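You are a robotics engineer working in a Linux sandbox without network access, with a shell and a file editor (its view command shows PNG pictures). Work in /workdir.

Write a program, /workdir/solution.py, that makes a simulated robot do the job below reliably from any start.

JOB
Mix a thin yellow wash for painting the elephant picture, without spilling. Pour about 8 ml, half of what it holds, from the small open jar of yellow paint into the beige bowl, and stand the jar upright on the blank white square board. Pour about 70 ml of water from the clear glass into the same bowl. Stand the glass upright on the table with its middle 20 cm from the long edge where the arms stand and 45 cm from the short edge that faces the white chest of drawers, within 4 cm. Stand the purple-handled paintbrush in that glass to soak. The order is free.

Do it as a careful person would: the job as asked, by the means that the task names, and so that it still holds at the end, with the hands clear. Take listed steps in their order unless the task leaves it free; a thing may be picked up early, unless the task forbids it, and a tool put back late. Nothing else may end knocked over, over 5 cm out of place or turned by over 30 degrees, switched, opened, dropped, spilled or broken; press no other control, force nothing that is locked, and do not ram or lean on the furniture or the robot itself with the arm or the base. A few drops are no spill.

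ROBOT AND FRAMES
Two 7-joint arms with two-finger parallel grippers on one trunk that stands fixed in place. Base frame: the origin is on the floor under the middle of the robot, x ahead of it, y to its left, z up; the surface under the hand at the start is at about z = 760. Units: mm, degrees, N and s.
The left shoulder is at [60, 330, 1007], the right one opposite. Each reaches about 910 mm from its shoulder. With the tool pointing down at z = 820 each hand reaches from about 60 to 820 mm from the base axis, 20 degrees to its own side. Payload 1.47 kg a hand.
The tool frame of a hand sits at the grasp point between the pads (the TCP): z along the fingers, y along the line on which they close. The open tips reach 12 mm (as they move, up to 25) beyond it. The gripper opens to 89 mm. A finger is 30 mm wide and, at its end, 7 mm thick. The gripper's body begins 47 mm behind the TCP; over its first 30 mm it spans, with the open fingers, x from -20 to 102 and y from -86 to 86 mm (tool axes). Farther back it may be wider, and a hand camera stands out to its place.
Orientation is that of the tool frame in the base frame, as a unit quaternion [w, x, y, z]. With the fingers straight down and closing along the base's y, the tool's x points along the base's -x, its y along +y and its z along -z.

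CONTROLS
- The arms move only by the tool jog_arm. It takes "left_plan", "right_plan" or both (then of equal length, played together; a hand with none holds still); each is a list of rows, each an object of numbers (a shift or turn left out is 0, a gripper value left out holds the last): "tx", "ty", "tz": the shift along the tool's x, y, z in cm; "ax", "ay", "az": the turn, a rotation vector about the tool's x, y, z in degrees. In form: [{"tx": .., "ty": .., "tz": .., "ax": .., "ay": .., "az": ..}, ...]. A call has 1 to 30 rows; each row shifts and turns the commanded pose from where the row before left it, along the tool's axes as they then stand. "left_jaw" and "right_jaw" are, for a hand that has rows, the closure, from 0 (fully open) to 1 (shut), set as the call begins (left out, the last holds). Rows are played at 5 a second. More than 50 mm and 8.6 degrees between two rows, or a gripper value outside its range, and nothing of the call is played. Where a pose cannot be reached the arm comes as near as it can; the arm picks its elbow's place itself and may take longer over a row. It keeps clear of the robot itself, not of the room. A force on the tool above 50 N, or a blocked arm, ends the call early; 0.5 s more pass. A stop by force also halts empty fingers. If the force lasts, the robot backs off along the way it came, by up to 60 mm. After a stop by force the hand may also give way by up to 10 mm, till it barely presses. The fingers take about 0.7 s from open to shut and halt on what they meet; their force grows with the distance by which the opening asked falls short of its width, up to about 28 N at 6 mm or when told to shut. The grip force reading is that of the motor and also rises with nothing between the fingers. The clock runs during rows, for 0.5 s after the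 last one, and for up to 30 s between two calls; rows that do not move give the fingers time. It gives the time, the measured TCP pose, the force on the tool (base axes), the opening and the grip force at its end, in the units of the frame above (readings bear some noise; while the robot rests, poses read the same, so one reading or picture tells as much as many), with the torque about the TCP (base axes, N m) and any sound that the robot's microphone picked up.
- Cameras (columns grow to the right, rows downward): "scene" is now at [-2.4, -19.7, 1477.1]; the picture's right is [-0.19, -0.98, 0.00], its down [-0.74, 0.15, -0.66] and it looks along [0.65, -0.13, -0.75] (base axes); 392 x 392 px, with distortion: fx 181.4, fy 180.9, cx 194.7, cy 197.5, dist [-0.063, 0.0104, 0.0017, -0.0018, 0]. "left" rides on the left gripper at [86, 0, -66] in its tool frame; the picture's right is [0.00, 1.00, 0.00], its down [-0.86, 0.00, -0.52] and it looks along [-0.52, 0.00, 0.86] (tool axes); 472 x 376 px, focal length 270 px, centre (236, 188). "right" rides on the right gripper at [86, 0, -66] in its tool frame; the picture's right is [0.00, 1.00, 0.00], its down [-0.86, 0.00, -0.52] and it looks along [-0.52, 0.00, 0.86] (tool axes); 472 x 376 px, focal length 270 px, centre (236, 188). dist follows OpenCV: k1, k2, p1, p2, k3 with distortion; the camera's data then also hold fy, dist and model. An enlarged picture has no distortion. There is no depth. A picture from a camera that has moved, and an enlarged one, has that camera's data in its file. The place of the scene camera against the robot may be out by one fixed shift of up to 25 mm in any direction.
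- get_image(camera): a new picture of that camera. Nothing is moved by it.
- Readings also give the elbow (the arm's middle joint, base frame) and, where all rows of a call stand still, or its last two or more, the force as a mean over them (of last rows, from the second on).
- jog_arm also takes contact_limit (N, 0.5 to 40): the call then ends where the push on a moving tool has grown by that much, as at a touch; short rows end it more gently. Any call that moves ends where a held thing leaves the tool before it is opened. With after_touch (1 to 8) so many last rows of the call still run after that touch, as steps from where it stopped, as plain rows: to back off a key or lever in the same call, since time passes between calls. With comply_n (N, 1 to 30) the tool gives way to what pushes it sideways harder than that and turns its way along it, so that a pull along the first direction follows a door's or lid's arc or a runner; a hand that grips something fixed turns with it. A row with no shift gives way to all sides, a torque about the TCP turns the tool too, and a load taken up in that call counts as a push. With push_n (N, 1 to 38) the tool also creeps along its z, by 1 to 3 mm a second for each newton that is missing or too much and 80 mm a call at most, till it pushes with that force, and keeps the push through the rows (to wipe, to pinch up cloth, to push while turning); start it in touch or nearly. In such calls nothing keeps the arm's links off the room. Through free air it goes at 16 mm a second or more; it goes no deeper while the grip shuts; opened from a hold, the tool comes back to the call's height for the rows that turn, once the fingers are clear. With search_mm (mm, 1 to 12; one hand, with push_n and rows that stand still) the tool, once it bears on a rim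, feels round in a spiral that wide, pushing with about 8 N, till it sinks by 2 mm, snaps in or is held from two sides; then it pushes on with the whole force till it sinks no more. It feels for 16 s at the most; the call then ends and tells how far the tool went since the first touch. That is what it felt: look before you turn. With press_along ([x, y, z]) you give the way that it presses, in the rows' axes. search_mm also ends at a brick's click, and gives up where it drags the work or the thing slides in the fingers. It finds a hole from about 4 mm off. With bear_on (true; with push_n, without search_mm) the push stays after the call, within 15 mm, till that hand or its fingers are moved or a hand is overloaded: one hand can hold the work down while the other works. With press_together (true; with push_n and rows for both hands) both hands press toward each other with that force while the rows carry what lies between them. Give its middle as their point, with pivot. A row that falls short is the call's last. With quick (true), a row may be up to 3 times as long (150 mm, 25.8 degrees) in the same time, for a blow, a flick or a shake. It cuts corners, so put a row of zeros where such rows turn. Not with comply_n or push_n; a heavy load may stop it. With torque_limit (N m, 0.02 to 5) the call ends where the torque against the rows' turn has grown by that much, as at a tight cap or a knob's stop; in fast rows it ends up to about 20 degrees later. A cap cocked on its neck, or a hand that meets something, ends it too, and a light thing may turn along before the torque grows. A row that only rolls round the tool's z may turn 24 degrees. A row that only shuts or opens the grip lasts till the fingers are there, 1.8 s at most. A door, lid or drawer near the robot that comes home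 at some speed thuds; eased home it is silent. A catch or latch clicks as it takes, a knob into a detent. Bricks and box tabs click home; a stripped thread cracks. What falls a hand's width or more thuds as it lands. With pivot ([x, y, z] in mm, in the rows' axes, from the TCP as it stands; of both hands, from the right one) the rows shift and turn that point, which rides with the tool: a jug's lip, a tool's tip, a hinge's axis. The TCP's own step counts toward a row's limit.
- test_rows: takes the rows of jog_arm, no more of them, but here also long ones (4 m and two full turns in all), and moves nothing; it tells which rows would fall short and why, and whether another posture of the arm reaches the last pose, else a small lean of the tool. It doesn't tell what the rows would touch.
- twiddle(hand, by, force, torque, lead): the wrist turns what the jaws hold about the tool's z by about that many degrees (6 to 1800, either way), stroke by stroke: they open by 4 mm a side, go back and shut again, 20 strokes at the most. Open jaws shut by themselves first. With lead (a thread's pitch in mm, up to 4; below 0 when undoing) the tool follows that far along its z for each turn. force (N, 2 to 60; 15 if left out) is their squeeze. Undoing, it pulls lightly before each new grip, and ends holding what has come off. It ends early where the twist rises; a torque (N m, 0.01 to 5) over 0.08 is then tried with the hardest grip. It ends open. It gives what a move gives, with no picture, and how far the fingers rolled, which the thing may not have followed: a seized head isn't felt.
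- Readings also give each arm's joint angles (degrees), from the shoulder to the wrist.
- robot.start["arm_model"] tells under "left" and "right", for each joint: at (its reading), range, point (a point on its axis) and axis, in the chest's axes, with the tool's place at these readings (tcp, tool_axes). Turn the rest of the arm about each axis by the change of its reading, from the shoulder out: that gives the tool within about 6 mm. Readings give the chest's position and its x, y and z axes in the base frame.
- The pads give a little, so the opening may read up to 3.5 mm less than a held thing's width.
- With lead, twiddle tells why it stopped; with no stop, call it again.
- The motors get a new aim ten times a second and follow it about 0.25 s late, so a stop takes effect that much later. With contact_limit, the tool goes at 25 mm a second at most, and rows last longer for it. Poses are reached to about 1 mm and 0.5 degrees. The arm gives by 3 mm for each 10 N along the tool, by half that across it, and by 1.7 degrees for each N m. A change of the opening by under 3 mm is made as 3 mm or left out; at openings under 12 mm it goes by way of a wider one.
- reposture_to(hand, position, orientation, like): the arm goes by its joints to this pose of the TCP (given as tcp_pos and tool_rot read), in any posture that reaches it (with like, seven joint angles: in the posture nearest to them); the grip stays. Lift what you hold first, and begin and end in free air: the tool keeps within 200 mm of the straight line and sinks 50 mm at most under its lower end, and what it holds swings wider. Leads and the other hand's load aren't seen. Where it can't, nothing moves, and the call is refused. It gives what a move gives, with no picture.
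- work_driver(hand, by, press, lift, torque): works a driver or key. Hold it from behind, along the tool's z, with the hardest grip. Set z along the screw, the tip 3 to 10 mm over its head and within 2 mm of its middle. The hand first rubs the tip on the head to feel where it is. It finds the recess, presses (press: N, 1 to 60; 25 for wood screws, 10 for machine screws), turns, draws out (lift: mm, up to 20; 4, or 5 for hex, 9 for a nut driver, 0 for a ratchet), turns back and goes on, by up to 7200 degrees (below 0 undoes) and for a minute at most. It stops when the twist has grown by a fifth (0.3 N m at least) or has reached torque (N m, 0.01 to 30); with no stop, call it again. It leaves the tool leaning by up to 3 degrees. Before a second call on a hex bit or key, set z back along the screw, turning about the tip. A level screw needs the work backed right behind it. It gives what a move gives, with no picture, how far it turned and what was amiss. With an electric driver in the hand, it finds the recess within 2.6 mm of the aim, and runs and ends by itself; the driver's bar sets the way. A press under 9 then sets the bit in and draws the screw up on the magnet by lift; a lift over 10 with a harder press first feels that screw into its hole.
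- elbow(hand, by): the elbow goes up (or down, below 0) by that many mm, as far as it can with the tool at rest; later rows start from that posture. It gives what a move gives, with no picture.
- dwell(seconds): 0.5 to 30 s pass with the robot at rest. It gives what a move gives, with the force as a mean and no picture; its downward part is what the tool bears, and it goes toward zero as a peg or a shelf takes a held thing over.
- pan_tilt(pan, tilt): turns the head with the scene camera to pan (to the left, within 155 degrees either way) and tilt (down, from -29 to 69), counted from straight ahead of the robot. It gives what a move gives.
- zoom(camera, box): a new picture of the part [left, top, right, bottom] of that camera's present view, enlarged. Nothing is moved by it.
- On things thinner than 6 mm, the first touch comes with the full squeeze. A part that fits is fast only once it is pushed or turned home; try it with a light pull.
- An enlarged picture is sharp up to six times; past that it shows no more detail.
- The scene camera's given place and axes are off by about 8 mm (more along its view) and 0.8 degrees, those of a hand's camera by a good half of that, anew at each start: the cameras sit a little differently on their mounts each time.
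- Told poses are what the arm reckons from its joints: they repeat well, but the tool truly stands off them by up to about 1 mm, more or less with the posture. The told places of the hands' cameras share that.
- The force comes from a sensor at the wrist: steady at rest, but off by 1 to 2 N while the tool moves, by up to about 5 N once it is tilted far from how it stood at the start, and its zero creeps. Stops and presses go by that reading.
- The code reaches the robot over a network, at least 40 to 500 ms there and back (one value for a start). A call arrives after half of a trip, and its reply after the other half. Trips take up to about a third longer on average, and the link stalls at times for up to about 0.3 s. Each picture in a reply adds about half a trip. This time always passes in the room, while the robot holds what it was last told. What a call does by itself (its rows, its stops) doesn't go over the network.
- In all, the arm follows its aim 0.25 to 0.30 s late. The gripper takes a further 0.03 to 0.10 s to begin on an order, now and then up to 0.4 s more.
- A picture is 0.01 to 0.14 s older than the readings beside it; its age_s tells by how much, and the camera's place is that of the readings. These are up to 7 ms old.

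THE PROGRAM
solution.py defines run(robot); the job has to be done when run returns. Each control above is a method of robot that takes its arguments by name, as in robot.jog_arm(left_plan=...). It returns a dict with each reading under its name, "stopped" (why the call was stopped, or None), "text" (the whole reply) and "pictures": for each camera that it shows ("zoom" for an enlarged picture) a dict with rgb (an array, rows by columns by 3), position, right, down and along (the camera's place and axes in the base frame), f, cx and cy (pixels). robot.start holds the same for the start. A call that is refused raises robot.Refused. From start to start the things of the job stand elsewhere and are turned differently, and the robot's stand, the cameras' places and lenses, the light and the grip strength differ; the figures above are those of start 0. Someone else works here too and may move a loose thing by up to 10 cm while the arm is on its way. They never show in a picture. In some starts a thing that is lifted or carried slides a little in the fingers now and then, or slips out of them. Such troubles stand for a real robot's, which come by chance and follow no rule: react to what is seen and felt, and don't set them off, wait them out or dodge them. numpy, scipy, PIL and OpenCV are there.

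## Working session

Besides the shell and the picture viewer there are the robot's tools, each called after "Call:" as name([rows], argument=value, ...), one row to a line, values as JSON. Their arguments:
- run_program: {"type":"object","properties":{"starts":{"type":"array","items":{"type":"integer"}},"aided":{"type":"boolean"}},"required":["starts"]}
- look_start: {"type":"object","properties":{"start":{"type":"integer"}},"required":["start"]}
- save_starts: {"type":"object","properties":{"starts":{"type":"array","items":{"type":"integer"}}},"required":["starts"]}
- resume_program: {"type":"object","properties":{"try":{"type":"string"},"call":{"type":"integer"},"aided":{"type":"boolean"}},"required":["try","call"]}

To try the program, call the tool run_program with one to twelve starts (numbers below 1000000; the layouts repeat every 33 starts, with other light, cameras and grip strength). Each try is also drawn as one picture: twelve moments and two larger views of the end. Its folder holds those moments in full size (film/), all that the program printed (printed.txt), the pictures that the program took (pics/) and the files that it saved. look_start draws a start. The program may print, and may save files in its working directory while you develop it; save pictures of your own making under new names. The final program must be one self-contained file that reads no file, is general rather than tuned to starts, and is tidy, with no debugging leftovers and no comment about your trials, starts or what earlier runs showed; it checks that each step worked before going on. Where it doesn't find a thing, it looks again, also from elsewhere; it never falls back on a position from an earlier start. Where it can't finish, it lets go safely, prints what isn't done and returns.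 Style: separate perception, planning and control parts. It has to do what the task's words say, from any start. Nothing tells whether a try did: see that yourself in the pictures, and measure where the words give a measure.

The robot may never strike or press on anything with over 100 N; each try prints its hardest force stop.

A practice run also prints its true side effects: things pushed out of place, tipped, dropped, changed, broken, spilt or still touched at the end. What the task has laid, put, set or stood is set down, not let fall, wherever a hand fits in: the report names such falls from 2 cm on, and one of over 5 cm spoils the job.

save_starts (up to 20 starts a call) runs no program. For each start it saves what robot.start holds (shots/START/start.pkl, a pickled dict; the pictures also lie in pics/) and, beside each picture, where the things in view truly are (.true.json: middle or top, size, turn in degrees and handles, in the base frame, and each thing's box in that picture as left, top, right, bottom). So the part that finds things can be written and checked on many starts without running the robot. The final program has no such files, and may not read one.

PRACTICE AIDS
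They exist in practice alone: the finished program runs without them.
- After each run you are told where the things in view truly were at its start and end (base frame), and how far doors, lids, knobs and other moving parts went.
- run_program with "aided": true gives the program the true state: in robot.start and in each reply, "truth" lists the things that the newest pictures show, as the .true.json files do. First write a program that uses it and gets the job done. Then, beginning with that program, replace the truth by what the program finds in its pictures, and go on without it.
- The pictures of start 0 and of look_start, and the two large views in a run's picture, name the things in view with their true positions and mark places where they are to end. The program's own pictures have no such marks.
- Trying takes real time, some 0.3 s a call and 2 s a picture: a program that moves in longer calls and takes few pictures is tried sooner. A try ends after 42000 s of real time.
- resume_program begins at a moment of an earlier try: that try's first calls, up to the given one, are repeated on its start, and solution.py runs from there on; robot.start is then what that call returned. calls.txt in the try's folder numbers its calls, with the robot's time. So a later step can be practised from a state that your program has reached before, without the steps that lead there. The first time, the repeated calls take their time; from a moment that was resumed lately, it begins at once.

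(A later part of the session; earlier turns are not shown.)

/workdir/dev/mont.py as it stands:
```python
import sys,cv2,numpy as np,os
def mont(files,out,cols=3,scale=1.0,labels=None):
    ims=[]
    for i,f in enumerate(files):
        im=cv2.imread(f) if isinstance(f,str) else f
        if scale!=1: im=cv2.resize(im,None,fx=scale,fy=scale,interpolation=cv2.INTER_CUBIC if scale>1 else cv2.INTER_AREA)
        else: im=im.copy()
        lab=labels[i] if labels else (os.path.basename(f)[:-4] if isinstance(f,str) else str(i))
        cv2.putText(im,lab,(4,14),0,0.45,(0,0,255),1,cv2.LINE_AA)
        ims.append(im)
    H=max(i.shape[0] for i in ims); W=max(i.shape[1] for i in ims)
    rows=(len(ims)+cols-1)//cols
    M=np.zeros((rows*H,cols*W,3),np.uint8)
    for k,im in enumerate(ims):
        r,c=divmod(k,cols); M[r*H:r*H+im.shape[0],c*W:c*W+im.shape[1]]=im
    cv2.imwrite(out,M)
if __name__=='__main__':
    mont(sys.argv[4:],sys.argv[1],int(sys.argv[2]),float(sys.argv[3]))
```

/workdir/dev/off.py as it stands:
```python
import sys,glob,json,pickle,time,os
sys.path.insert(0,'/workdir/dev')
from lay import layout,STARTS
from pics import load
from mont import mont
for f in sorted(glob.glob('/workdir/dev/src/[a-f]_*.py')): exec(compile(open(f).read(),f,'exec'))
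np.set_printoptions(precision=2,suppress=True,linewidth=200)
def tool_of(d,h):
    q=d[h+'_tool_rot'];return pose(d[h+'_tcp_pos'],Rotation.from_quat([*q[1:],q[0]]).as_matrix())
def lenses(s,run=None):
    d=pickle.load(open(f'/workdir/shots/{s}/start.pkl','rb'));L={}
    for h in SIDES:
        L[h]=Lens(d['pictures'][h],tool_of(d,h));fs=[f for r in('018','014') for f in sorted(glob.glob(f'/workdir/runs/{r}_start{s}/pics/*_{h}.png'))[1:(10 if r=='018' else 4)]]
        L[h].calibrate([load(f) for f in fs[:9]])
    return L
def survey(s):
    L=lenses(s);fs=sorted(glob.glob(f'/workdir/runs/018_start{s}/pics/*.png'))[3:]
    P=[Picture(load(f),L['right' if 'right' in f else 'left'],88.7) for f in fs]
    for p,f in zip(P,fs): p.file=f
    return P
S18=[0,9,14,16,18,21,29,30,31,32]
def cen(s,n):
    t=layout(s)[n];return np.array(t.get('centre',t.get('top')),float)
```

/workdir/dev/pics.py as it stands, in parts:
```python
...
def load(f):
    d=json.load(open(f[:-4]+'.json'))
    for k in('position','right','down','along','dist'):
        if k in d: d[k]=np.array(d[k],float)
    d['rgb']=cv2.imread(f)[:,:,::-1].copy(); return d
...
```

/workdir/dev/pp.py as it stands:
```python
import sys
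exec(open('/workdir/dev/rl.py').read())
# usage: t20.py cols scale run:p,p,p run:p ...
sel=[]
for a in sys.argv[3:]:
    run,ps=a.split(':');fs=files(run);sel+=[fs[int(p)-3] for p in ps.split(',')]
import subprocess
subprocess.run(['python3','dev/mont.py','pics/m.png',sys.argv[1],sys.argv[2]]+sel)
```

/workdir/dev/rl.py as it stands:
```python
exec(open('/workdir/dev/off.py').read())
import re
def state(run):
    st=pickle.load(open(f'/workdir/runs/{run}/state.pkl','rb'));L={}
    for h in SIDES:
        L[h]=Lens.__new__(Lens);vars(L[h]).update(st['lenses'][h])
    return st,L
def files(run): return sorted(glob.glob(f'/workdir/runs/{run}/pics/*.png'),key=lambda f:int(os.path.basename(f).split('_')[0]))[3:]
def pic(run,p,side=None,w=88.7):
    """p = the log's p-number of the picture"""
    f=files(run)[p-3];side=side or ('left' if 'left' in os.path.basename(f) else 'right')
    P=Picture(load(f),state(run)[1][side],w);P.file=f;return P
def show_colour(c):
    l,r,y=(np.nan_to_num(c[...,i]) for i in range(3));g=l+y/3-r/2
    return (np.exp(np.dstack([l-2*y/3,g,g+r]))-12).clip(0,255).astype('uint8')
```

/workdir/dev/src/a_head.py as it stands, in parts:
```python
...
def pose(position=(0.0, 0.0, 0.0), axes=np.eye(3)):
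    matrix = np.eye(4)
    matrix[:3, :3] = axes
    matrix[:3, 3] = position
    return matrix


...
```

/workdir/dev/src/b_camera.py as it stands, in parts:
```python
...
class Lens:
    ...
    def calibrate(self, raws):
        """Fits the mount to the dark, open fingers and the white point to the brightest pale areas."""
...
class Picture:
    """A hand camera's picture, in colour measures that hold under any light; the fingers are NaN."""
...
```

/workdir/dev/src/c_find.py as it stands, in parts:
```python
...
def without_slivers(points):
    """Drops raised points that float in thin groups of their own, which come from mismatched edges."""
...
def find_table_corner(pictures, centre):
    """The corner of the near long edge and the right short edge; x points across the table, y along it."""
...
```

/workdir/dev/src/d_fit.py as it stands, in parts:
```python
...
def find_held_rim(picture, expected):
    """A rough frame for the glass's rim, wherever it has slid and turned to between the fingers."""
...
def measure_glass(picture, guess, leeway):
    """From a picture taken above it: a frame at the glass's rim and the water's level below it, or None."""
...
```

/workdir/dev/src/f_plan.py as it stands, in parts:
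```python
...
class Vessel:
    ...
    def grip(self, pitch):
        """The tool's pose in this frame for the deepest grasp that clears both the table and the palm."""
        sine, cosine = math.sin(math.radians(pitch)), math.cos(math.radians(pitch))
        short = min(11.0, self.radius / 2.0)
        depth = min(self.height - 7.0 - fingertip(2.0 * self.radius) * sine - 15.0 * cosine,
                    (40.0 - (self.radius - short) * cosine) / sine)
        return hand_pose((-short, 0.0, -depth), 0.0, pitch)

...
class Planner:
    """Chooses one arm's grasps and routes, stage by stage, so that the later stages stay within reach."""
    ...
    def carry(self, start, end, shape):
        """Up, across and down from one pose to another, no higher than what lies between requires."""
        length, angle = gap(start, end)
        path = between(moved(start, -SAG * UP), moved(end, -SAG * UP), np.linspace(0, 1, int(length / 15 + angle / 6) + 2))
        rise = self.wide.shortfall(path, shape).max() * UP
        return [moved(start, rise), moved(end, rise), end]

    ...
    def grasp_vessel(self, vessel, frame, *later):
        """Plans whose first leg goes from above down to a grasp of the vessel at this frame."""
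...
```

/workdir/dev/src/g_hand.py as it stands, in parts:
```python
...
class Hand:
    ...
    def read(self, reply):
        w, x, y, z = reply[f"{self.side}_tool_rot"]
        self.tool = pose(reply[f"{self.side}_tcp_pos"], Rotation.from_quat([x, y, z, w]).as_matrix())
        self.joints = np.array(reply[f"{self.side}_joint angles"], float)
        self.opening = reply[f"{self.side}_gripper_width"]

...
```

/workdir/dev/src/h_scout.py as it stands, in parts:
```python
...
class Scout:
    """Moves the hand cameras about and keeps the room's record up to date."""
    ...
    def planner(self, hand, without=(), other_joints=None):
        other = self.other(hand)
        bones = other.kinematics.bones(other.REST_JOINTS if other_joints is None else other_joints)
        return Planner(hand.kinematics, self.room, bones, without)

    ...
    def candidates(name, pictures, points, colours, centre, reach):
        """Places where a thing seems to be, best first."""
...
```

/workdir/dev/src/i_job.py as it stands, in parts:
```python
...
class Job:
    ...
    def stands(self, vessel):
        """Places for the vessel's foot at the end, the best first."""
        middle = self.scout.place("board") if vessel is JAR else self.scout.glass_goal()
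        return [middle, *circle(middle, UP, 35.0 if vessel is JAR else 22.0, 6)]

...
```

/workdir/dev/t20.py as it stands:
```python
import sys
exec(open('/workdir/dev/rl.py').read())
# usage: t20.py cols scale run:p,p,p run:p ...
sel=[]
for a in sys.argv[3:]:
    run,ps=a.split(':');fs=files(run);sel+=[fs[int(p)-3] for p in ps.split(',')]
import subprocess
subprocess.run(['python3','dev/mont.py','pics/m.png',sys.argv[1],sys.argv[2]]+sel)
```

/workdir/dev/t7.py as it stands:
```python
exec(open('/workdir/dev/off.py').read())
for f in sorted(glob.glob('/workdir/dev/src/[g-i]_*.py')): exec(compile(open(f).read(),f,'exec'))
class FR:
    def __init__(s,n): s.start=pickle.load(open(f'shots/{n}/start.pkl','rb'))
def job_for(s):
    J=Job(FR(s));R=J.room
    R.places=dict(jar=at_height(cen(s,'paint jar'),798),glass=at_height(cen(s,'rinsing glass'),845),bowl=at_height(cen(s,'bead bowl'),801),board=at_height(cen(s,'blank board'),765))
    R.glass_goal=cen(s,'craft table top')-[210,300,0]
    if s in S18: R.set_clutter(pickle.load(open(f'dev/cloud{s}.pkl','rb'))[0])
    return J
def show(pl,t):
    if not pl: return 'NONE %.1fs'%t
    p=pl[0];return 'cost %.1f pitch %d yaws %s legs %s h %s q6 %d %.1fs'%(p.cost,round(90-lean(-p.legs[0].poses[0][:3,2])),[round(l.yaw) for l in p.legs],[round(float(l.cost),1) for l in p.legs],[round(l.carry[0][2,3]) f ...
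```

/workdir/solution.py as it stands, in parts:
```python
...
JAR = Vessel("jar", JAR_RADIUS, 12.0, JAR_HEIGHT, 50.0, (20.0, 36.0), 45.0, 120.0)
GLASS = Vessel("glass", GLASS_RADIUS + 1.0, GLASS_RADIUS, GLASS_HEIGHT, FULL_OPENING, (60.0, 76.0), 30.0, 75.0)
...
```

```bash
cd /workdir && cat dev/resume.py dev/build.sh; grep -n "pick_up (glass" runs/024_start{100,36,54,63}/log.txt | cut -c1-120
```

```text
"""usage: resume.py run_dir start expfile  -> solution.py with state embedded; expfile defines exp(job, robot)"""
import sys,pickle,base64,zlib,glob
run,s,exp=sys.argv[1:4]
st=pickle.load(open(f'/workdir/shots/{s}/start.pkl','rb'))
for p in st['pictures'].values(): p['rgb']=p['rgb']*0
state=pickle.load(open(f'/workdir/runs/{run}/state.pkl','rb'))
blob=base64.b64encode(zlib.compress(pickle.dumps((st,state)))).decode()
src=''.join(open(f).read() for f in sorted(glob.glob('/workdir/dev/src/[a-z]_*.py')))
src+=f'''
_BLOB="{blob}"
{open(exp).read()}
def run(robot):
    import base64,zlib
    st,state=_pickle.loads(zlib.decompress(base64.b64decode(_BLOB)))
    r=_Robot(robot);r.start=st
    job=Job(r)
    reply=r.dwell(seconds=0.5)
    for h in job.hands:
        vars(h.lens).update(state['lenses'][h.side]);h.read(reply)
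    job.room.places,job.room.clutter,job.room.glass_goal=state['places'],state['clutter'],state['goal']
    try: exp(job,r)
    except Exception:
        _tb.print_exc(file=_LOG);_LOG.flush();print("CRASH",_tb.format_exc()[-400:])
'''
open('/workdir/solution.py','w').write(src)
#!/bin/sh
cd /workdir
if [ "$1" = dev ]; then cat dev/src/[a-z]_*.py > solution.py; else cat dev/src/[a-y]_*.py > solution.py; fi
python3 -c "import ast;ast.parse(open('/workdir/solution.py').read())" && wc -l solution.py
runs/024_start100/log.txt:44:[ 256.4 c123 p43] pick_up (glass, True) -> (right, True)  | true [793.0, -257.0, 837.0] til
runs/024_start36/log.txt:44:[ 291.4 c128 p43] pick_up (glass, True) -> (right, True)  | true [805.0, -264.0, 837.0] tilt
runs/024_start54/log.txt:44:[ 268.8 c134 p43] pick_up (glass, True) -> (right, True)  | true [820.0, -354.0, 837.0] tilt
runs/024_start63/log.txt:44:[ 249.2 c128 p43] pick_up (glass, True) -> (right, True)  | true [878.0, -111.0, 838.0] tilt
```

```bash
cd /workdir && dev/build.sh dev
```

```text
1901 solution.py
```

Call:
run_program(starts=[49,36,35,37,39,40,41,43,45,46,48,50], aided=true)

```text
start 49: the program ran to its end; ended at 570 s after 235 calls; force stops 0; side effects: none; picture: runs/025_start49/film.png
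truly, at the start (base frame, mm): paint jar middle [520.0, 163.0, 779.0], turned 40.0 degrees; bead bowl middle [295.0, 43.0, 781.0], turned -56.0 degrees; blank board middle [417.0, 319.0, 762.0], turned -100.0 degrees; rinsing glass middle [754.0, -182.0, 803.0], turned -138.0 degrees; craft table top top [620.0, 100.0, 760.0], turned -90.0 degrees; flat paintbrush middle [440.0, 91.0, 763.0], turned -79.0 degrees; eraser middle [520.0, -200.0, 766.0], turned -65.0 degrees; tape roll middle [530.0, -87.0, 763.0], turned 96.0 degrees; marker cap middle [593.0, 235.0, 766.0], turned 75.0 degrees; pencil middle [634.0, -92.0, 763.0], turned -14.0 degrees; mixing cup middle [650.0, -145.0, 776.0], turned -90.0 degrees; elephant picture middle [631.0, 79.0, 762.0], turned -107.0 degrees; stick-on mirror middle [541.0, 375.0, 762.0], turned -90.0 degrees
truly, at the end (base frame, mm): paint jar middle [422.0, 313.0, 784.0], turned 72.0 degrees; bead bowl middle [295.0, 43.0, 781.0], turned -56.0 degrees; blank board middle [415.0, 318.0, 762.0], turned -100.0 degrees; rinsing glass middle [411.0, -200.0, 803.0], turned -89.0 degrees; craft table top top [620.0, 100.0, 760.0], turned -90.0 degrees; flat paintbrush middle [389.0, -218.0, 845.0], turned 40.0 degrees
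truly, parts that move: dryer switch slides from 0 (shut) to 16 (open) mm: -0 at the start, -0 to -0 on the way, -0 at the end; glue pump slides from 0 (shut) to 13 (open) mm: -0 at the start, -0 to -0 on the way, -0 at the end; shavings drawer slides from 0 (shut) to 52 (open) mm: -0 at the start, -0 to -0 on the way, -0 at the end
undone []
paint 8.3 water 73 clock 570 calls 235 pics 61 cpu 60

start 36: the program did not end by itself; ended at 92 s after 60 calls; force stops 0; side effects: none; picture: runs/025_start36/film.png
truly, at the start (base frame, mm): paint jar middle [666.0, 270.0, 779.0], turned -103.0 degrees; bead bowl middle [362.0, -99.0, 781.0], turned 73.0 degrees; blank board middle [313.0, 402.0, 762.0], turned -91.0 degrees; rinsing glass middle [804.0, -263.0, 803.0], turned -104.0 degrees; craft table top top [620.0, 50.0, 760.0], turned -90.0 degrees; flat paintbrush middle [362.0, 7.0, 763.0], turned -8.0 degrees; marker cap middle [593.0, 185.0, 766.0], turned 75.0 degrees; stick-on mirror middle [541.0, 326.0, 762.0], turned -90.0 degrees; tape roll middle [530.0, -137.0, 763.0], turned 96.0 degrees; eraser middle [520.0, -250.0, 766.0], turned -65.0 degrees; stick-on mirror middle [568.0, 331.0, 762.0], turned -90.0 degrees; backing card middle [550.0, 350.0, 760.0], turned -78.0 degrees; stick-on mirror middle [532.0, 369.0, 762.0], turned -90.0 degrees; marker pen middle [644.0, 172.0, 766.0], turned 75.0 degrees; stick-on mirror middle [559.0, 374.0, 762.0], turned -90.0 degrees; elephant picture middle [631.0, 29.0, 762.0], turned -107.0 degrees
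truly, at the end (base frame, mm): paint jar middle [666.0, 270.0, 779.0], turned -103.0 degrees; bead bowl middle [362.0, -99.0, 781.0], turned 73.0 degrees; blank board middle [313.0, 402.0, 762.0], turned -91.0 degrees; rinsing glass middle [804.0, -263.0, 803.0], turned -104.0 degrees; craft table top top [620.0, 50.0, 760.0], turned -90.0 degrees; flat paintbrush middle [362.0, 7.0, 763.0], turned -8.0 degrees; dryer switch middle [676.0, -385.0, 810.0], slid to -0.0 (shut 0.0, open 16.0); craft dryer middle [669.0, -382.0, 783.0], turned 160.0 degrees; mixing cup middle [650.0, -195.0, 776.0], turned -90.0 degrees; eraser middle [520.0, -250.0, 766.0], turned -65.0 degrees; colouring pencil middle [571.0, -473.0, 763.0], turned -2.0 degrees; colouring pencil middle [577.0, -503.0, 763.0], turned 1.0 degrees; pencil middle [634.0, -142.0, 763.0], turned -14.0 degrees; colouring pencil middle [583.0, -534.0, 763.0], turned 4.0 degrees; tape roll middle [530.0, -137.0, 763.0], turned 96.0 degrees; pencil sharpener middle [750.0, -590.0, 814.0], turned -90.0 degrees
truly, parts that move: glue pump slides from 0 (shut) to 13 (open) mm: -0 at the start, -0 to -0 on the way, -0 at the end; shavings drawer slides from 0 (shut) to 52 (open) mm: -0 at the start, -0 to -0 on the way, -0 at the end; dryer switch slides from 0 (shut) to 16 (open) mm: -0 at the start, -0 to -0 on the way, -0 at the end

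start 35: the program ran to its end; ended at 450 s after 195 calls; force stops 0; side effects: none; picture: runs/025_start35/film.png
truly, at the start (base frame, mm): paint jar middle [616.0, 298.0, 779.0], turned 140.0 degrees; bead bowl middle [403.0, 32.0, 781.0], turned 125.0 degrees; blank board middle [348.0, 243.0, 762.0], turned 119.0 degrees; rinsing glass middle [867.0, -278.0, 803.0], turned -4.0 degrees; craft table top top [620.0, 50.0, 760.0], turned -90.0 degrees; flat paintbrush middle [568.0, -54.0, 767.0], turned 45.0 degrees; tape roll middle [530.0, -137.0, 763.0], turned 96.0 degrees; eraser middle [520.0, -250.0, 766.0], turned -65.0 degrees
truly, at the end (base frame, mm): paint jar middle [348.0, 243.0, 784.0], turned 72.0 degrees; bead bowl middle [403.0, 32.0, 781.0], turned 125.0 degrees; blank board middle [348.0, 243.0, 762.0], turned 119.0 degrees; rinsing glass middle [410.0, -248.0, 803.0], turned 58.0 degrees; craft table top top [620.0, 50.0, 760.0], turned -90.0 degrees; flat paintbrush middle [396.0, -272.0, 845.0], turned 60.0 degrees
truly, parts that move: glue pump slides from 0 (shut) to 13 (open) mm: -0 at the start, -0 to -0 on the way, -0 at the end; shavings drawer slides from 0 (shut) to 52 (open) mm: -0 at the start, -0 to -0 on the way, -0 at the end; dryer switch slides from 0 (shut) to 16 (open) mm: -0 at the start, -0 to -0 on the way, -0 at the end
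undone []
paint 8.6 water 69 clock 450 calls 195 pics 57 cpu 47

start 37: the program did not end by itself; ended at 90 s after 61 calls; force stops 0; side effects: none; picture: runs/025_start37/film.png
truly, at the start (base frame, mm): paint jar middle [530.0, 253.0, 779.0], turned 161.0 degrees; bead bowl middle [310.0, -40.0, 781.0], turned 97.0 degrees; blank board middle [318.0, 144.0, 762.0], turned 77.0 degrees; rinsing glass middle [873.0, -288.0, 803.0], turned 151.0 degrees; craft table top top [620.0, 50.0, 760.0], turned -90.0 degrees; flat paintbrush middle [568.0, -54.0, 767.0], turned 45.0 degrees; eraser middle [520.0, -250.0, 766.0], turned -65.0 degrees; tape roll middle [530.0, -137.0, 763.0], turned 96.0 degrees; mixing cup middle [650.0, -195.0, 776.0], turned -90.0 degrees; pencil middle [634.0, -142.0, 763.0], turned -14.0 degrees; dryer switch middle [676.0, -385.0, 810.0], slid to 0.0 (shut 0.0, open 16.0); colouring pencil middle [571.0, -473.0, 763.0], turned -2.0 degrees; craft dryer middle [669.0, -383.0, 783.0], turned 160.0 degrees; colouring pencil middle [577.0, -504.0, 763.0], turned 1.0 degrees; marker cap middle [593.0, 185.0, 766.0], turned 75.0 degrees
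truly, at the end (base frame, mm): paint jar middle [530.0, 253.0, 779.0], turned 161.0 degrees; bead bowl middle [310.0, -40.0, 781.0], turned 97.0 degrees; blank board middle [318.0, 144.0, 762.0], turned 77.0 degrees; rinsing glass middle [873.0, -288.0, 803.0], turned 151.0 degrees; craft table top top [620.0, 50.0, 760.0], turned -90.0 degrees; flat paintbrush middle [568.0, -54.0, 767.0], turned 45.0 degrees; crumpled paper middle [529.0, -640.0, 783.0], turned -90.0 degrees
truly, parts that move: dryer switch slides from 0 (shut) to 16 (open) mm: 0 at the start, 0 to 0 on the way, 0 at the end; glue pump slides from 0 (shut) to 13 (open) mm: -0 at the start, -0 to -0 on the way, -0 at the end; shavings drawer slides from 0 (shut) to 52 (open) mm: -0 at the start, -0 to -0 on the way, -0 at the end

start 39: the program ran to its end; ended at 547 s after 228 calls; force stops 0; side effects: none; picture: runs/025_start39/film.png
truly, at the start (base frame, mm): paint jar middle [619.0, 236.0, 779.0], turned -35.0 degrees; bead bowl middle [350.0, -1.0, 781.0], turned 131.0 degrees; blank board middle [412.0, 316.0, 762.0], turned -159.0 degrees; rinsing glass middle [775.0, -220.0, 803.0], turned -99.0 degrees; craft table top top [620.0, 50.0, 760.0], turned -90.0 degrees; flat paintbrush middle [568.0, -54.0, 767.0], turned 45.0 degrees; eraser middle [520.0, -250.0, 766.0], turned -65.0 degrees; tape roll middle [530.0, -137.0, 763.0], turned 96.0 degrees; pencil middle [634.0, -142.0, 763.0], turned -14.0 degrees; mixing cup middle [650.0, -195.0, 776.0], turned -90.0 degrees; dryer switch middle [676.0, -385.0, 810.0], slid to -0.0 (shut 0.0, open 16.0); elephant picture middle [631.0, 29.0, 762.0], turned -107.0 degrees; craft dryer middle [669.0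, -383.0, 783.0], turned 160.0 degrees; marker cap middle [593.0, 185.0, 766.0], turned 75.0 degrees; colouring pencil middle [571.0, -473.0, 763.0], turned -2.0 degrees
truly, at the end (base frame, mm): paint jar middle [409.0, 316.0, 784.0], turned -2.0 degrees; bead bowl middle [350.0, -1.0, 781.0], turned 131.0 degrees; blank board middle [412.0, 316.0, 762.0], turned -159.0 degrees; rinsing glass middle [410.0, -251.0, 803.0], turned -38.0 degrees; craft table top top [620.0, 50.0, 760.0], turned -90.0 degrees; flat paintbrush middle [398.0, -276.0, 845.0], turned 60.0 degrees; crumpled paper middle [529.0, -640.0, 783.0], turned -90.0 degrees
truly, parts that move: dryer switch slides from 0 (shut) to 16 (open) mm: -0 at the start, -0 to -0 on the way, -0 at the end; glue pump slides from 0 (shut) to 13 (open) mm: -0 at the start, -0 to -0 on the way, -0 at the end; shavings drawer slides from 0 (shut) to 52 (open) mm: -0 at the start, -0 to -0 on the way, -0 at the end
undone []
paint 8.1 water 72 clock 547 calls 228 pics 61 cpu 56

start 40: the program ran to its end; ended at 467 s after 202 calls; force stops 0; side effects: none; picture: runs/025_start40/film.png
truly, at the start (base frame, mm): paint jar middle [596.0, 334.0, 779.0], turned 38.0 degrees; bead bowl middle [316.0, 73.0, 781.0], turned -167.0 degrees; blank board middle [329.0, 332.0, 762.0], turned -128.0 degrees; rinsing glass middle [865.0, -192.0, 803.0], turned 81.0 degrees; craft table top top [620.0, 150.0, 760.0], turned -90.0 degrees; flat paintbrush middle [568.0, 46.0, 767.0], turned 45.0 degrees; eraser middle [520.0, -150.0, 766.0], turned -65.0 degrees; tape roll middle [530.0, -37.0, 763.0], turned 96.0 degrees; pencil middle [634.0, -42.0, 763.0], turned -14.0 degrees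; mixing cup middle [650.0, -95.0, 776.0], turned -90.0 degrees; dryer switch middle [676.0, -285.0, 810.0], slid to -0.0 (shut 0.0, open 16.0)
truly, at the end (base frame, mm): paint jar middle [328.0, 333.0, 784.0], turned 75.0 degrees; bead bowl middle [316.0, 73.0, 781.0], turned -167.0 degrees; blank board middle [329.0, 332.0, 762.0], turned -128.0 degrees; rinsing glass middle [410.0, -148.0, 803.0], turned 149.0 degrees; craft table top top [620.0, 150.0, 760.0], turned -90.0 degrees; flat paintbrush middle [389.0, -166.0, 845.0], turned 42.0 degrees
truly, parts that move: dryer switch slides from 0 (shut) to 16 (open) mm: -0 at the start, -0 to -0 on the way, -0 at the end; glue pump slides from 0 (shut) to 13 (open) mm: -0 at the start, -0 to -0 on the way, -0 at the end; shavings drawer slides from 0 (shut) to 52 (open) mm: -0 at the start, -0 to -0 on the way, -0 at the end
undone []
paint 8.5 water 72 clock 467 calls 202 pics 57 cpu 46

start 41: the program ran to its end; ended at 432 s after 195 calls; force stops 0; side effects: none; picture: runs/025_start41/film.png
truly, at the start (base frame, mm): paint jar middle [705.0, 312.0, 779.0], turned -112.0 degrees; bead bowl middle [368.0, 11.0, 781.0], turned -105.0 degrees; blank board middle [413.0, 306.0, 762.0], turned 107.0 degrees; rinsing glass middle [845.0, -147.0, 803.0], turned 94.0 degrees; craft table top top [670.0, 100.0, 760.0], turned -90.0 degrees; flat paintbrush middle [618.0, -4.0, 767.0], turned 45.0 degrees; eraser middle [570.0, -200.0, 766.0], turned -65.0 degrees; tape roll middle [580.0, -87.0, 763.0], turned 96.0 degrees; mixing cup middle [700.0, -145.0, 776.0], turned -90.0 degrees; pencil middle [684.0, -92.0, 763.0], turned -14.0 degrees; marker cap middle [592.0,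 784.0, 766.0], turned 85.0 degrees; dryer switch middle [726.0, -335.0, 810.0], slid to -0.0 (shut 0.0, open 16.0); marker cap middle [582.0, 810.0, 766.0], turned 92.0 degrees; colouring pencil middle [621.0, -423.0, 763.0], turned -2.0 degrees; stick-on mirror middle [582.0, 418.0, 762.0], turned -90.0 degrees; craft dryer middle [719.0, -333.0, 783.0], turned 160.0 degrees
truly, at the end (base frame, mm): paint jar middle [415.0, 303.0, 784.0], turned -147.0 degrees; bead bowl middle [368.0, 11.0, 781.0], turned -105.0 degrees; blank board middle [413.0, 306.0, 762.0], turned 107.0 degrees; rinsing glass middle [460.0, -200.0, 803.0], turned 137.0 degrees; craft table top top [670.0, 100.0, 760.0], turned -90.0 degrees; flat paintbrush middle [446.0, -225.0, 845.0], turned 61.0 degrees
truly, parts that move: dryer switch slides from 0 (shut) to 16 (open) mm: -0 at the start, -0 to -0 on the way, -0 at the end; glue pump slides from 0 (shut) to 13 (open) mm: -0 at the start, -0 to -0 on the way, -0 at the end; shavings drawer slides from 0 (shut) to 52 (open) mm: -0 at the start, -0 to -0 on the way, -0 at the end
undone []
paint 8.4 water 72 clock 432 calls 195 pics 57 cpu 39

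start 43: the program ran to its end; ended at 455 s after 194 calls; force stops 0; side effects: none; picture: runs/025_start43/film.png
truly, at the start (base frame, mm): paint jar middle [647.0, 324.0, 779.0], turned 15.0 degrees; bead bowl middle [357.0, 3.0, 781.0], turned -133.0 degrees; blank board middle [461.0, 358.0, 762.0], turned -82.0 degrees; rinsing glass middle [843.0, -219.0, 803.0], turned -173.0 degrees; craft table top top [670.0, 100.0, 760.0], turned -90.0 degrees; flat paintbrush middle [618.0, -4.0, 767.0], turned 45.0 degrees; eraser middle [570.0, -200.0, 766.0], turned -65.0 degrees; tape roll middle [580.0, -87.0, 763.0], turned 96.0 degrees; mixing cup middle [700.0, -145.0, 776.0], turned -90.0 degrees; pencil middle [684.0, -92.0, 763.0], turned -14.0 degrees; dryer switch middle [726.0, -335.0, 810.0], slid to -0.0 (shut 0.0, open 16.0); colouring pencil middle [621.0, -423.0, 763.0], turned -2.0 degrees
truly, at the end (base frame, mm): paint jar middle [458.0, 360.0, 784.0], turned -13.0 degrees; bead bowl middle [357.0, 3.0, 781.0], turned -133.0 degrees; blank board middle [461.0, 358.0, 762.0], turned -82.0 degrees; rinsing glass middle [462.0, -194.0, 803.0], turned -120.0 degrees; craft table top top [670.0, 100.0, 760.0], turned -90.0 degrees; flat paintbrush middle [448.0, -218.0, 845.0], turned 61.0 degrees
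truly, parts that move: dryer switch slides from 0 (shut) to 16 (open) mm: -0 at the start, -0 to -0 on the way, -0 at the end; glue pump slides from 0 (shut) to 13 (open) mm: -0 at the start, -0 to -0 on the way, -0 at the end; shavings drawer slides from 0 (shut) to 52 (open) mm: -0 at the start, -0 to -0 on the way, -0 at the end
undone []
paint 7.7 water 73 clock 454 calls 194 pics 57 cpu 44

start 45: the program did not end by itself; ended at 98 s after 65 calls; force stops 0; side effects: none; picture: runs/025_start45/film.png
truly, at the start (base frame, mm): paint jar middle [755.0, 259.0, 779.0], turned -112.0 degrees; bead bowl middle [401.0, -51.0, 781.0], turned 125.0 degrees; blank board middle [361.0, 233.0, 762.0], turned -70.0 degrees; rinsing glass middle [831.0, -176.0, 803.0], turned 46.0 degrees; craft table top top [670.0, 50.0, 760.0], turned -90.0 degrees; flat paintbrush middle [618.0, -54.0, 767.0], turned 45.0 degrees
truly, at the end (base frame, mm): paint jar middle [755.0, 259.0, 779.0], turned -112.0 degrees; bead bowl middle [401.0, -51.0, 781.0], turned 125.0 degrees; blank board middle [361.0, 233.0, 762.0], turned -70.0 degrees; rinsing glass middle [831.0, -176.0, 803.0], turned 46.0 degrees; craft table top top [670.0, 50.0, 760.0], turned -90.0 degrees; flat paintbrush middle [618.0, -54.0, 767.0], turned 45.0 degrees; crumpled paper middle [579.0, -640.0, 783.0], turned -90.0 degrees
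truly, parts that move: glue pump slides from 0 (shut) to 13 (open) mm: -0 at the start, -0 to -0 on the way, -0 at the end; dryer switch slides from 0 (shut) to 16 (open) mm: -0 at the start, -0 to -0 on the way, -0 at the end; shavings drawer slides from 0 (shut) to 52 (open) mm: -0 at the start, -0 to -0 on the way, -0 at the end

start 46: the program ran to its end; ended at 488 s after 195 calls; force stops 0; side effects: none; picture: runs/025_start46/film.png
truly, at the start (base frame, mm): paint jar middle [658.0, 123.0, 779.0], turned -118.0 degrees; bead bowl middle [420.0, -30.0, 781.0], turned -90.0 degrees; blank board middle [390.0, 200.0, 762.0], turned -90.0 degrees; rinsing glass middle [750.0, -205.0, 803.0], turned -90.0 degrees; craft table top top [620.0, 50.0, 760.0], turned -90.0 degrees; flat paintbrush middle [568.0, -53.0, 767.0], turned 45.0 degrees; tape roll middle [530.0, -137.0, 763.0], turned 96.0 degrees; eraser middle [520.0, -250.0, 766.0], turned -65.0 degrees; marker cap middle [542.0, 734.0, 766.0], turned 85.0 degrees; marker cap middle [532.0, 760.0, 766.0], turned 92.0 degrees; pencil middle [634.0, -142.0, 763.0], turned -14.0 degrees; stick-on mirror middle [532.0, 369.0, 762.0], turned -90.0 degrees; mixing cup middle [650.0, -195.0, 776.0], turned -90.0 degrees; stick-on mirror middle [559.0, 374.0, 762.0], turned -90.0 degrees; blue marker pen middle [595.0, 730.0, 766.0], turned 85.0 degrees
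truly, at the end (base frame, mm): paint jar middle [391.0, 199.0, 784.0], turned -101.0 degrees; bead bowl middle [420.0, -30.0, 781.0], turned -90.0 degrees; blank board middle [390.0, 200.0, 762.0], turned -90.0 degrees; rinsing glass middle [411.0, -252.0, 803.0], turned -41.0 degrees; craft table top top [620.0, 50.0, 760.0], turned -90.0 degrees; flat paintbrush middle [397.0, -277.0, 845.0], turned 60.0 degrees
truly, parts that move: glue pump slides from 0 (shut) to 13 (open) mm: -0 at the start, -0 to -0 on the way, -0 at the end; dryer switch slides from 0 (shut) to 16 (open) mm: -0 at the start, -0 to -0 on the way, -0 at the end; shavings drawer slides from 0 (shut) to 52 (open) mm: -0 at the start, -0 to -0 on the way, -0 at the end
undone []
paint 8.7 water 69 clock 488 calls 195 pics 57 cpu 48

start 48: the program ran to its end; ended at 456 s after 202 calls; force stops 0; side effects: none; picture: runs/025_start48/film.png
truly, at the start (base frame, mm): paint jar middle [539.0, 101.0, 779.0], turned 65.0 degrees; bead bowl middle [287.0, -136.0, 781.0], turned -165.0 degrees; blank board middle [367.0, 322.0, 762.0], turned -106.0 degrees; rinsing glass middle [750.0, -205.0, 803.0], turned -90.0 degrees; craft table top top [620.0, 50.0, 760.0], turned -90.0 degrees; flat paintbrush middle [568.0, -54.0, 767.0], turned 45.0 degrees; marker cap middle [593.0, 185.0, 766.0], turned 75.0 degrees; eraser middle [520.0, -250.0, 766.0], turned -65.0 degrees; elephant picture middle [631.0, 29.0, 762.0], turned -107.0 degrees; marker pen middle [644.0, 172.0, 766.0], turned 75.0 degrees; paint jar lid middle [672.0, 73.0, 770.0], turned -90.0 degrees; stick-on mirror middle [541.0, 325.0, 762.0], turned -90.0 degrees; tape roll middle [530.0, -137.0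, 763.0], turned 96.0 degrees; stick-on mirror middle [568.0, 331.0, 762.0], turned -90.0 degrees; backing card middle [550.0, 350.0, 760.0], turned -78.0 degrees; stick-on mirror middle [532.0, 369.0, 762.0], turned -90.0 degrees
truly, at the end (base frame, mm): paint jar middle [369.0, 323.0, 784.0], turned 123.0 degrees; bead bowl middle [287.0, -136.0, 781.0], turned -165.0 degrees; blank board middle [367.0, 322.0, 762.0], turned -106.0 degrees; rinsing glass middle [411.0, -246.0, 803.0], turned -40.0 degrees; craft table top top [620.0, 50.0, 760.0], turned -90.0 degrees; flat paintbrush middle [388.0, -264.0, 845.0], turned 40.0 degrees
truly, parts that move: glue pump slides from 0 (shut) to 13 (open) mm: -0 at the start, -0 to -0 on the way, -0 at the end; dryer switch slides from 0 (shut) to 16 (open) mm: -0 at the start, -0 to -0 on the way, -0 at the end; shavings drawer slides from 0 (shut) to 52 (open) mm: -0 at the start, -0 to -0 on the way, -0 at the end
undone []
paint 7.9 water 72 clock 456 calls 202 pics 57 cpu 48

start 50: the program ran to its end; ended at 492 s after 198 calls; force stops 0; side effects: none; picture: runs/025_start50/film.png
truly, at the start (base frame, mm): paint jar middle [714.0, 205.0, 779.0], turned 121.0 degrees; bead bowl middle [328.0, 26.0, 781.0], turned -81.0 degrees; blank board middle [377.0, 347.0, 762.0], turned -83.0 degrees; rinsing glass middle [841.0, -220.0, 803.0], turned -31.0 degrees; craft table top top [670.0, 0.0, 760.0], turned -90.0 degrees; flat paintbrush middle [618.0, -104.0, 767.0], turned 45.0 degrees; tape roll middle [580.0, -187.0, 763.0], turned 96.0 degrees; eraser middle [570.0, -300.0, 766.0], turned -65.0 degrees
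truly, at the end (base frame, mm): paint jar middle [377.0, 349.0, 784.0], turned 164.0 degrees; bead bowl middle [328.0, 26.0, 781.0], turned -81.0 degrees; blank board middle [377.0, 347.0, 762.0], turned -83.0 degrees; rinsing glass middle [461.0, -301.0, 803.0], turned 15.0 degrees; craft table top top [670.0, 0.0, 760.0], turned -90.0 degrees; flat paintbrush middle [466.0, -273.0, 845.0], turned -101.0 degrees
truly, parts that move: painting turntable turns from 0 (shut) to 360 (open) degrees: 0 at the start, 0 to 0 on the way, 0 at the end; glue pump slides from 0 (shut) to 13 (open) mm: -0 at the start, -0 to -0 on the way, -0 at the end; dryer switch slides from 0 (shut) to 16 (open) mm: -0 at the start, -0 to -0 on the way, -0 at the end; shavings drawer slides from 0 (shut) to 52 (open) mm: -0 at the start, -0 to -0 on the way, -0 at the end
undone []
paint 8.1 water 80 clock 492 calls 198 pics 57 cpu 47
```

```bash
cd /workdir; for s in 36 37 45; do ls runs/025_start$s; cat runs/025_start$s/printed.txt | tail -5; tail -3 runs/025_start$s/log.txt | cut -c1-200; tail -2 runs/025_start$s/calls.txt | cut -c1-200; done; free -g; nproc; cat /sys/fs/cgroup/memory.max /sys/fs/cgroup/memory.events 2>/dev/null; dmesg 2>/dev/null | tail -3
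```

```text
calls.txt
film
film.png
log.txt
moves.txt
pics
printed.txt
solution.py
59 91.5 s jog_arm
60 91.8 s get_image
calls.txt
film
film.png
log.txt
moves.txt
pics
printed.txt
solution.py
[  89.4 c61 p30] find_table_corner ((Picture, Picture, Picture, Picture, Picture), (450.00, -450.00)) -> [ 211.  -700.3  760. ]z[0.0, 0.0, 1.0] 
60 89.4 s reposture_to
61 89.6 s get_image
calls.txt
film
film.png
log.txt
moves.txt
pics
printed.txt
solution.py
[  97.3 c65 p30] find_table_corner ((Picture, Picture, Picture, Picture, Picture), (450.00, -450.00)) -> [ 261.  -698.5  760. ]z[0.0, 0.0, 1.0] 
64 97.3 s jog_arm
65 97.5 s get_image
               total        used        free      shared  buff/cache   available
Mem:               3           0           3           0           0           3
Swap:              0           0           0
2
```

```bash
cd /workdir && cat > dev/t28.py <<'EOF'
import resource,tracemalloc
exec(open('/workdir/dev/t7.py').read())
exec(open('/workdir/dev/rl.py').read().split('\n',1)[1])
def rss(): return resource.getrusage(resource.RUSAGE_SELF).ru_maxrss//1024
def step(n,f):
    tracemalloc.reset_peak();b=tracemalloc.get_traced_memory()[0];t=time.process_time();r=f();c,p=tracemalloc.get_traced_memory()
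    print(f'{n:14s} base {b>>20} peak +{(p-b)>>20} keep +{(c-b)>>20} maxrss {rss()} cpu {time.process_time()-t:.1f}');return r
print('import',rss());tracemalloc.start()
run='025_start35';st,L=state(run);fs=files(run)[:28];raws=step('load',lambda:[load(f) for f in fs])
step('calib',lambda:L['right'].calibrate(raws[9:27]))
P=step('pictures',lambda:[Picture(r,L['left' if 'left' in f else 'right'],88.7) for r,f in zip(raws,fs)])
T=[P[i:i+3] for i in range(0,27,3)]
pts,cols=step('stereo',lambda:[np.vstack(p) for p in zip(*map(raised_points,T))])
step('corner',lambda:find_table_corner(P,(450,-450)))
for n in Scout.THINGS: print(step(n,lambda:Scout.candidates(n,P[:27:3],pts,cols,Scout.MIDDLE,600.)))
step('sliv',lambda:without_slivers(pts))
del P,T
J=job_for(2);J.room.clutter=st['clutter'];h=J.hands[0];pl=step('planner',lambda:J.scout.planner(h,('jar',)))
step('plan',lambda:pl.grasp_vessel(JAR,pose(J.room.places['jar']),partial(Planner.pours,vessel=JAR,bowl=J.room.places['bowl']),partial(Planner.set_downs,vessel=JAR,places=J.stands.__func__(J,GLASS))))
Q=pic(run,44,'right',67.6);E=Q.tool@np.linalg.inv(GLASS.grip(30));g=step('heldrim',lambda:find_held_rim(Q,E));step('glass',lambda:measure_glass(Q,g,(4,4,6)))
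EOF
python3 dev/t28.py
```

```text
import 92
load           base 0 peak +14 keep +14 maxrss 109 cpu 0.2
calib          base 14 peak +43 keep +0 maxrss 156 cpu 0.5
pictures       base 14 peak +136 keep +132 maxrss 261 cpu 0.2
stereo         base 147 peak +245 keep +0 maxrss 526 cpu 3.9
corner         base 148 peak +125 keep +0 maxrss 526 cpu 0.6
bowl           base 148 peak +334 keep +0 maxrss 635 cpu 1.5
[array([402.,  31., 801.])]
board          base 148 peak +268 keep +0 maxrss 635 cpu 7.7
[array([348., 243., 765.])]
jar            base 148 peak +0 keep +0 maxrss 635 cpu 0.0
[array([615.71, 298.15, 798.  ])]
glass          base 148 peak +145 keep +0 maxrss 635 cpu 2.0
[array([ 863., -279.,  845.]), array([ 972.5, -435. ,  845. ]), array([699.5, 429. , 845. ]), array([ 737., -426.,  845.])]
brush          base 148 peak +92 keep +0 maxrss 635 cpu 0.8
[array([556.03, -67.98, 764.  ])]
sliv           base 148 peak +1 keep +0 maxrss 635 cpu 0.0
planner        base 17 peak +3 keep +2 maxrss 635 cpu 0.1
plan           base 19 peak +66 keep +0 maxrss 635 cpu 7.5
heldrim        base 24 peak +15 keep +0 maxrss 635 cpu 0.7
glass          base 24 peak +176 keep +0 maxrss 635 cpu 0.8
```

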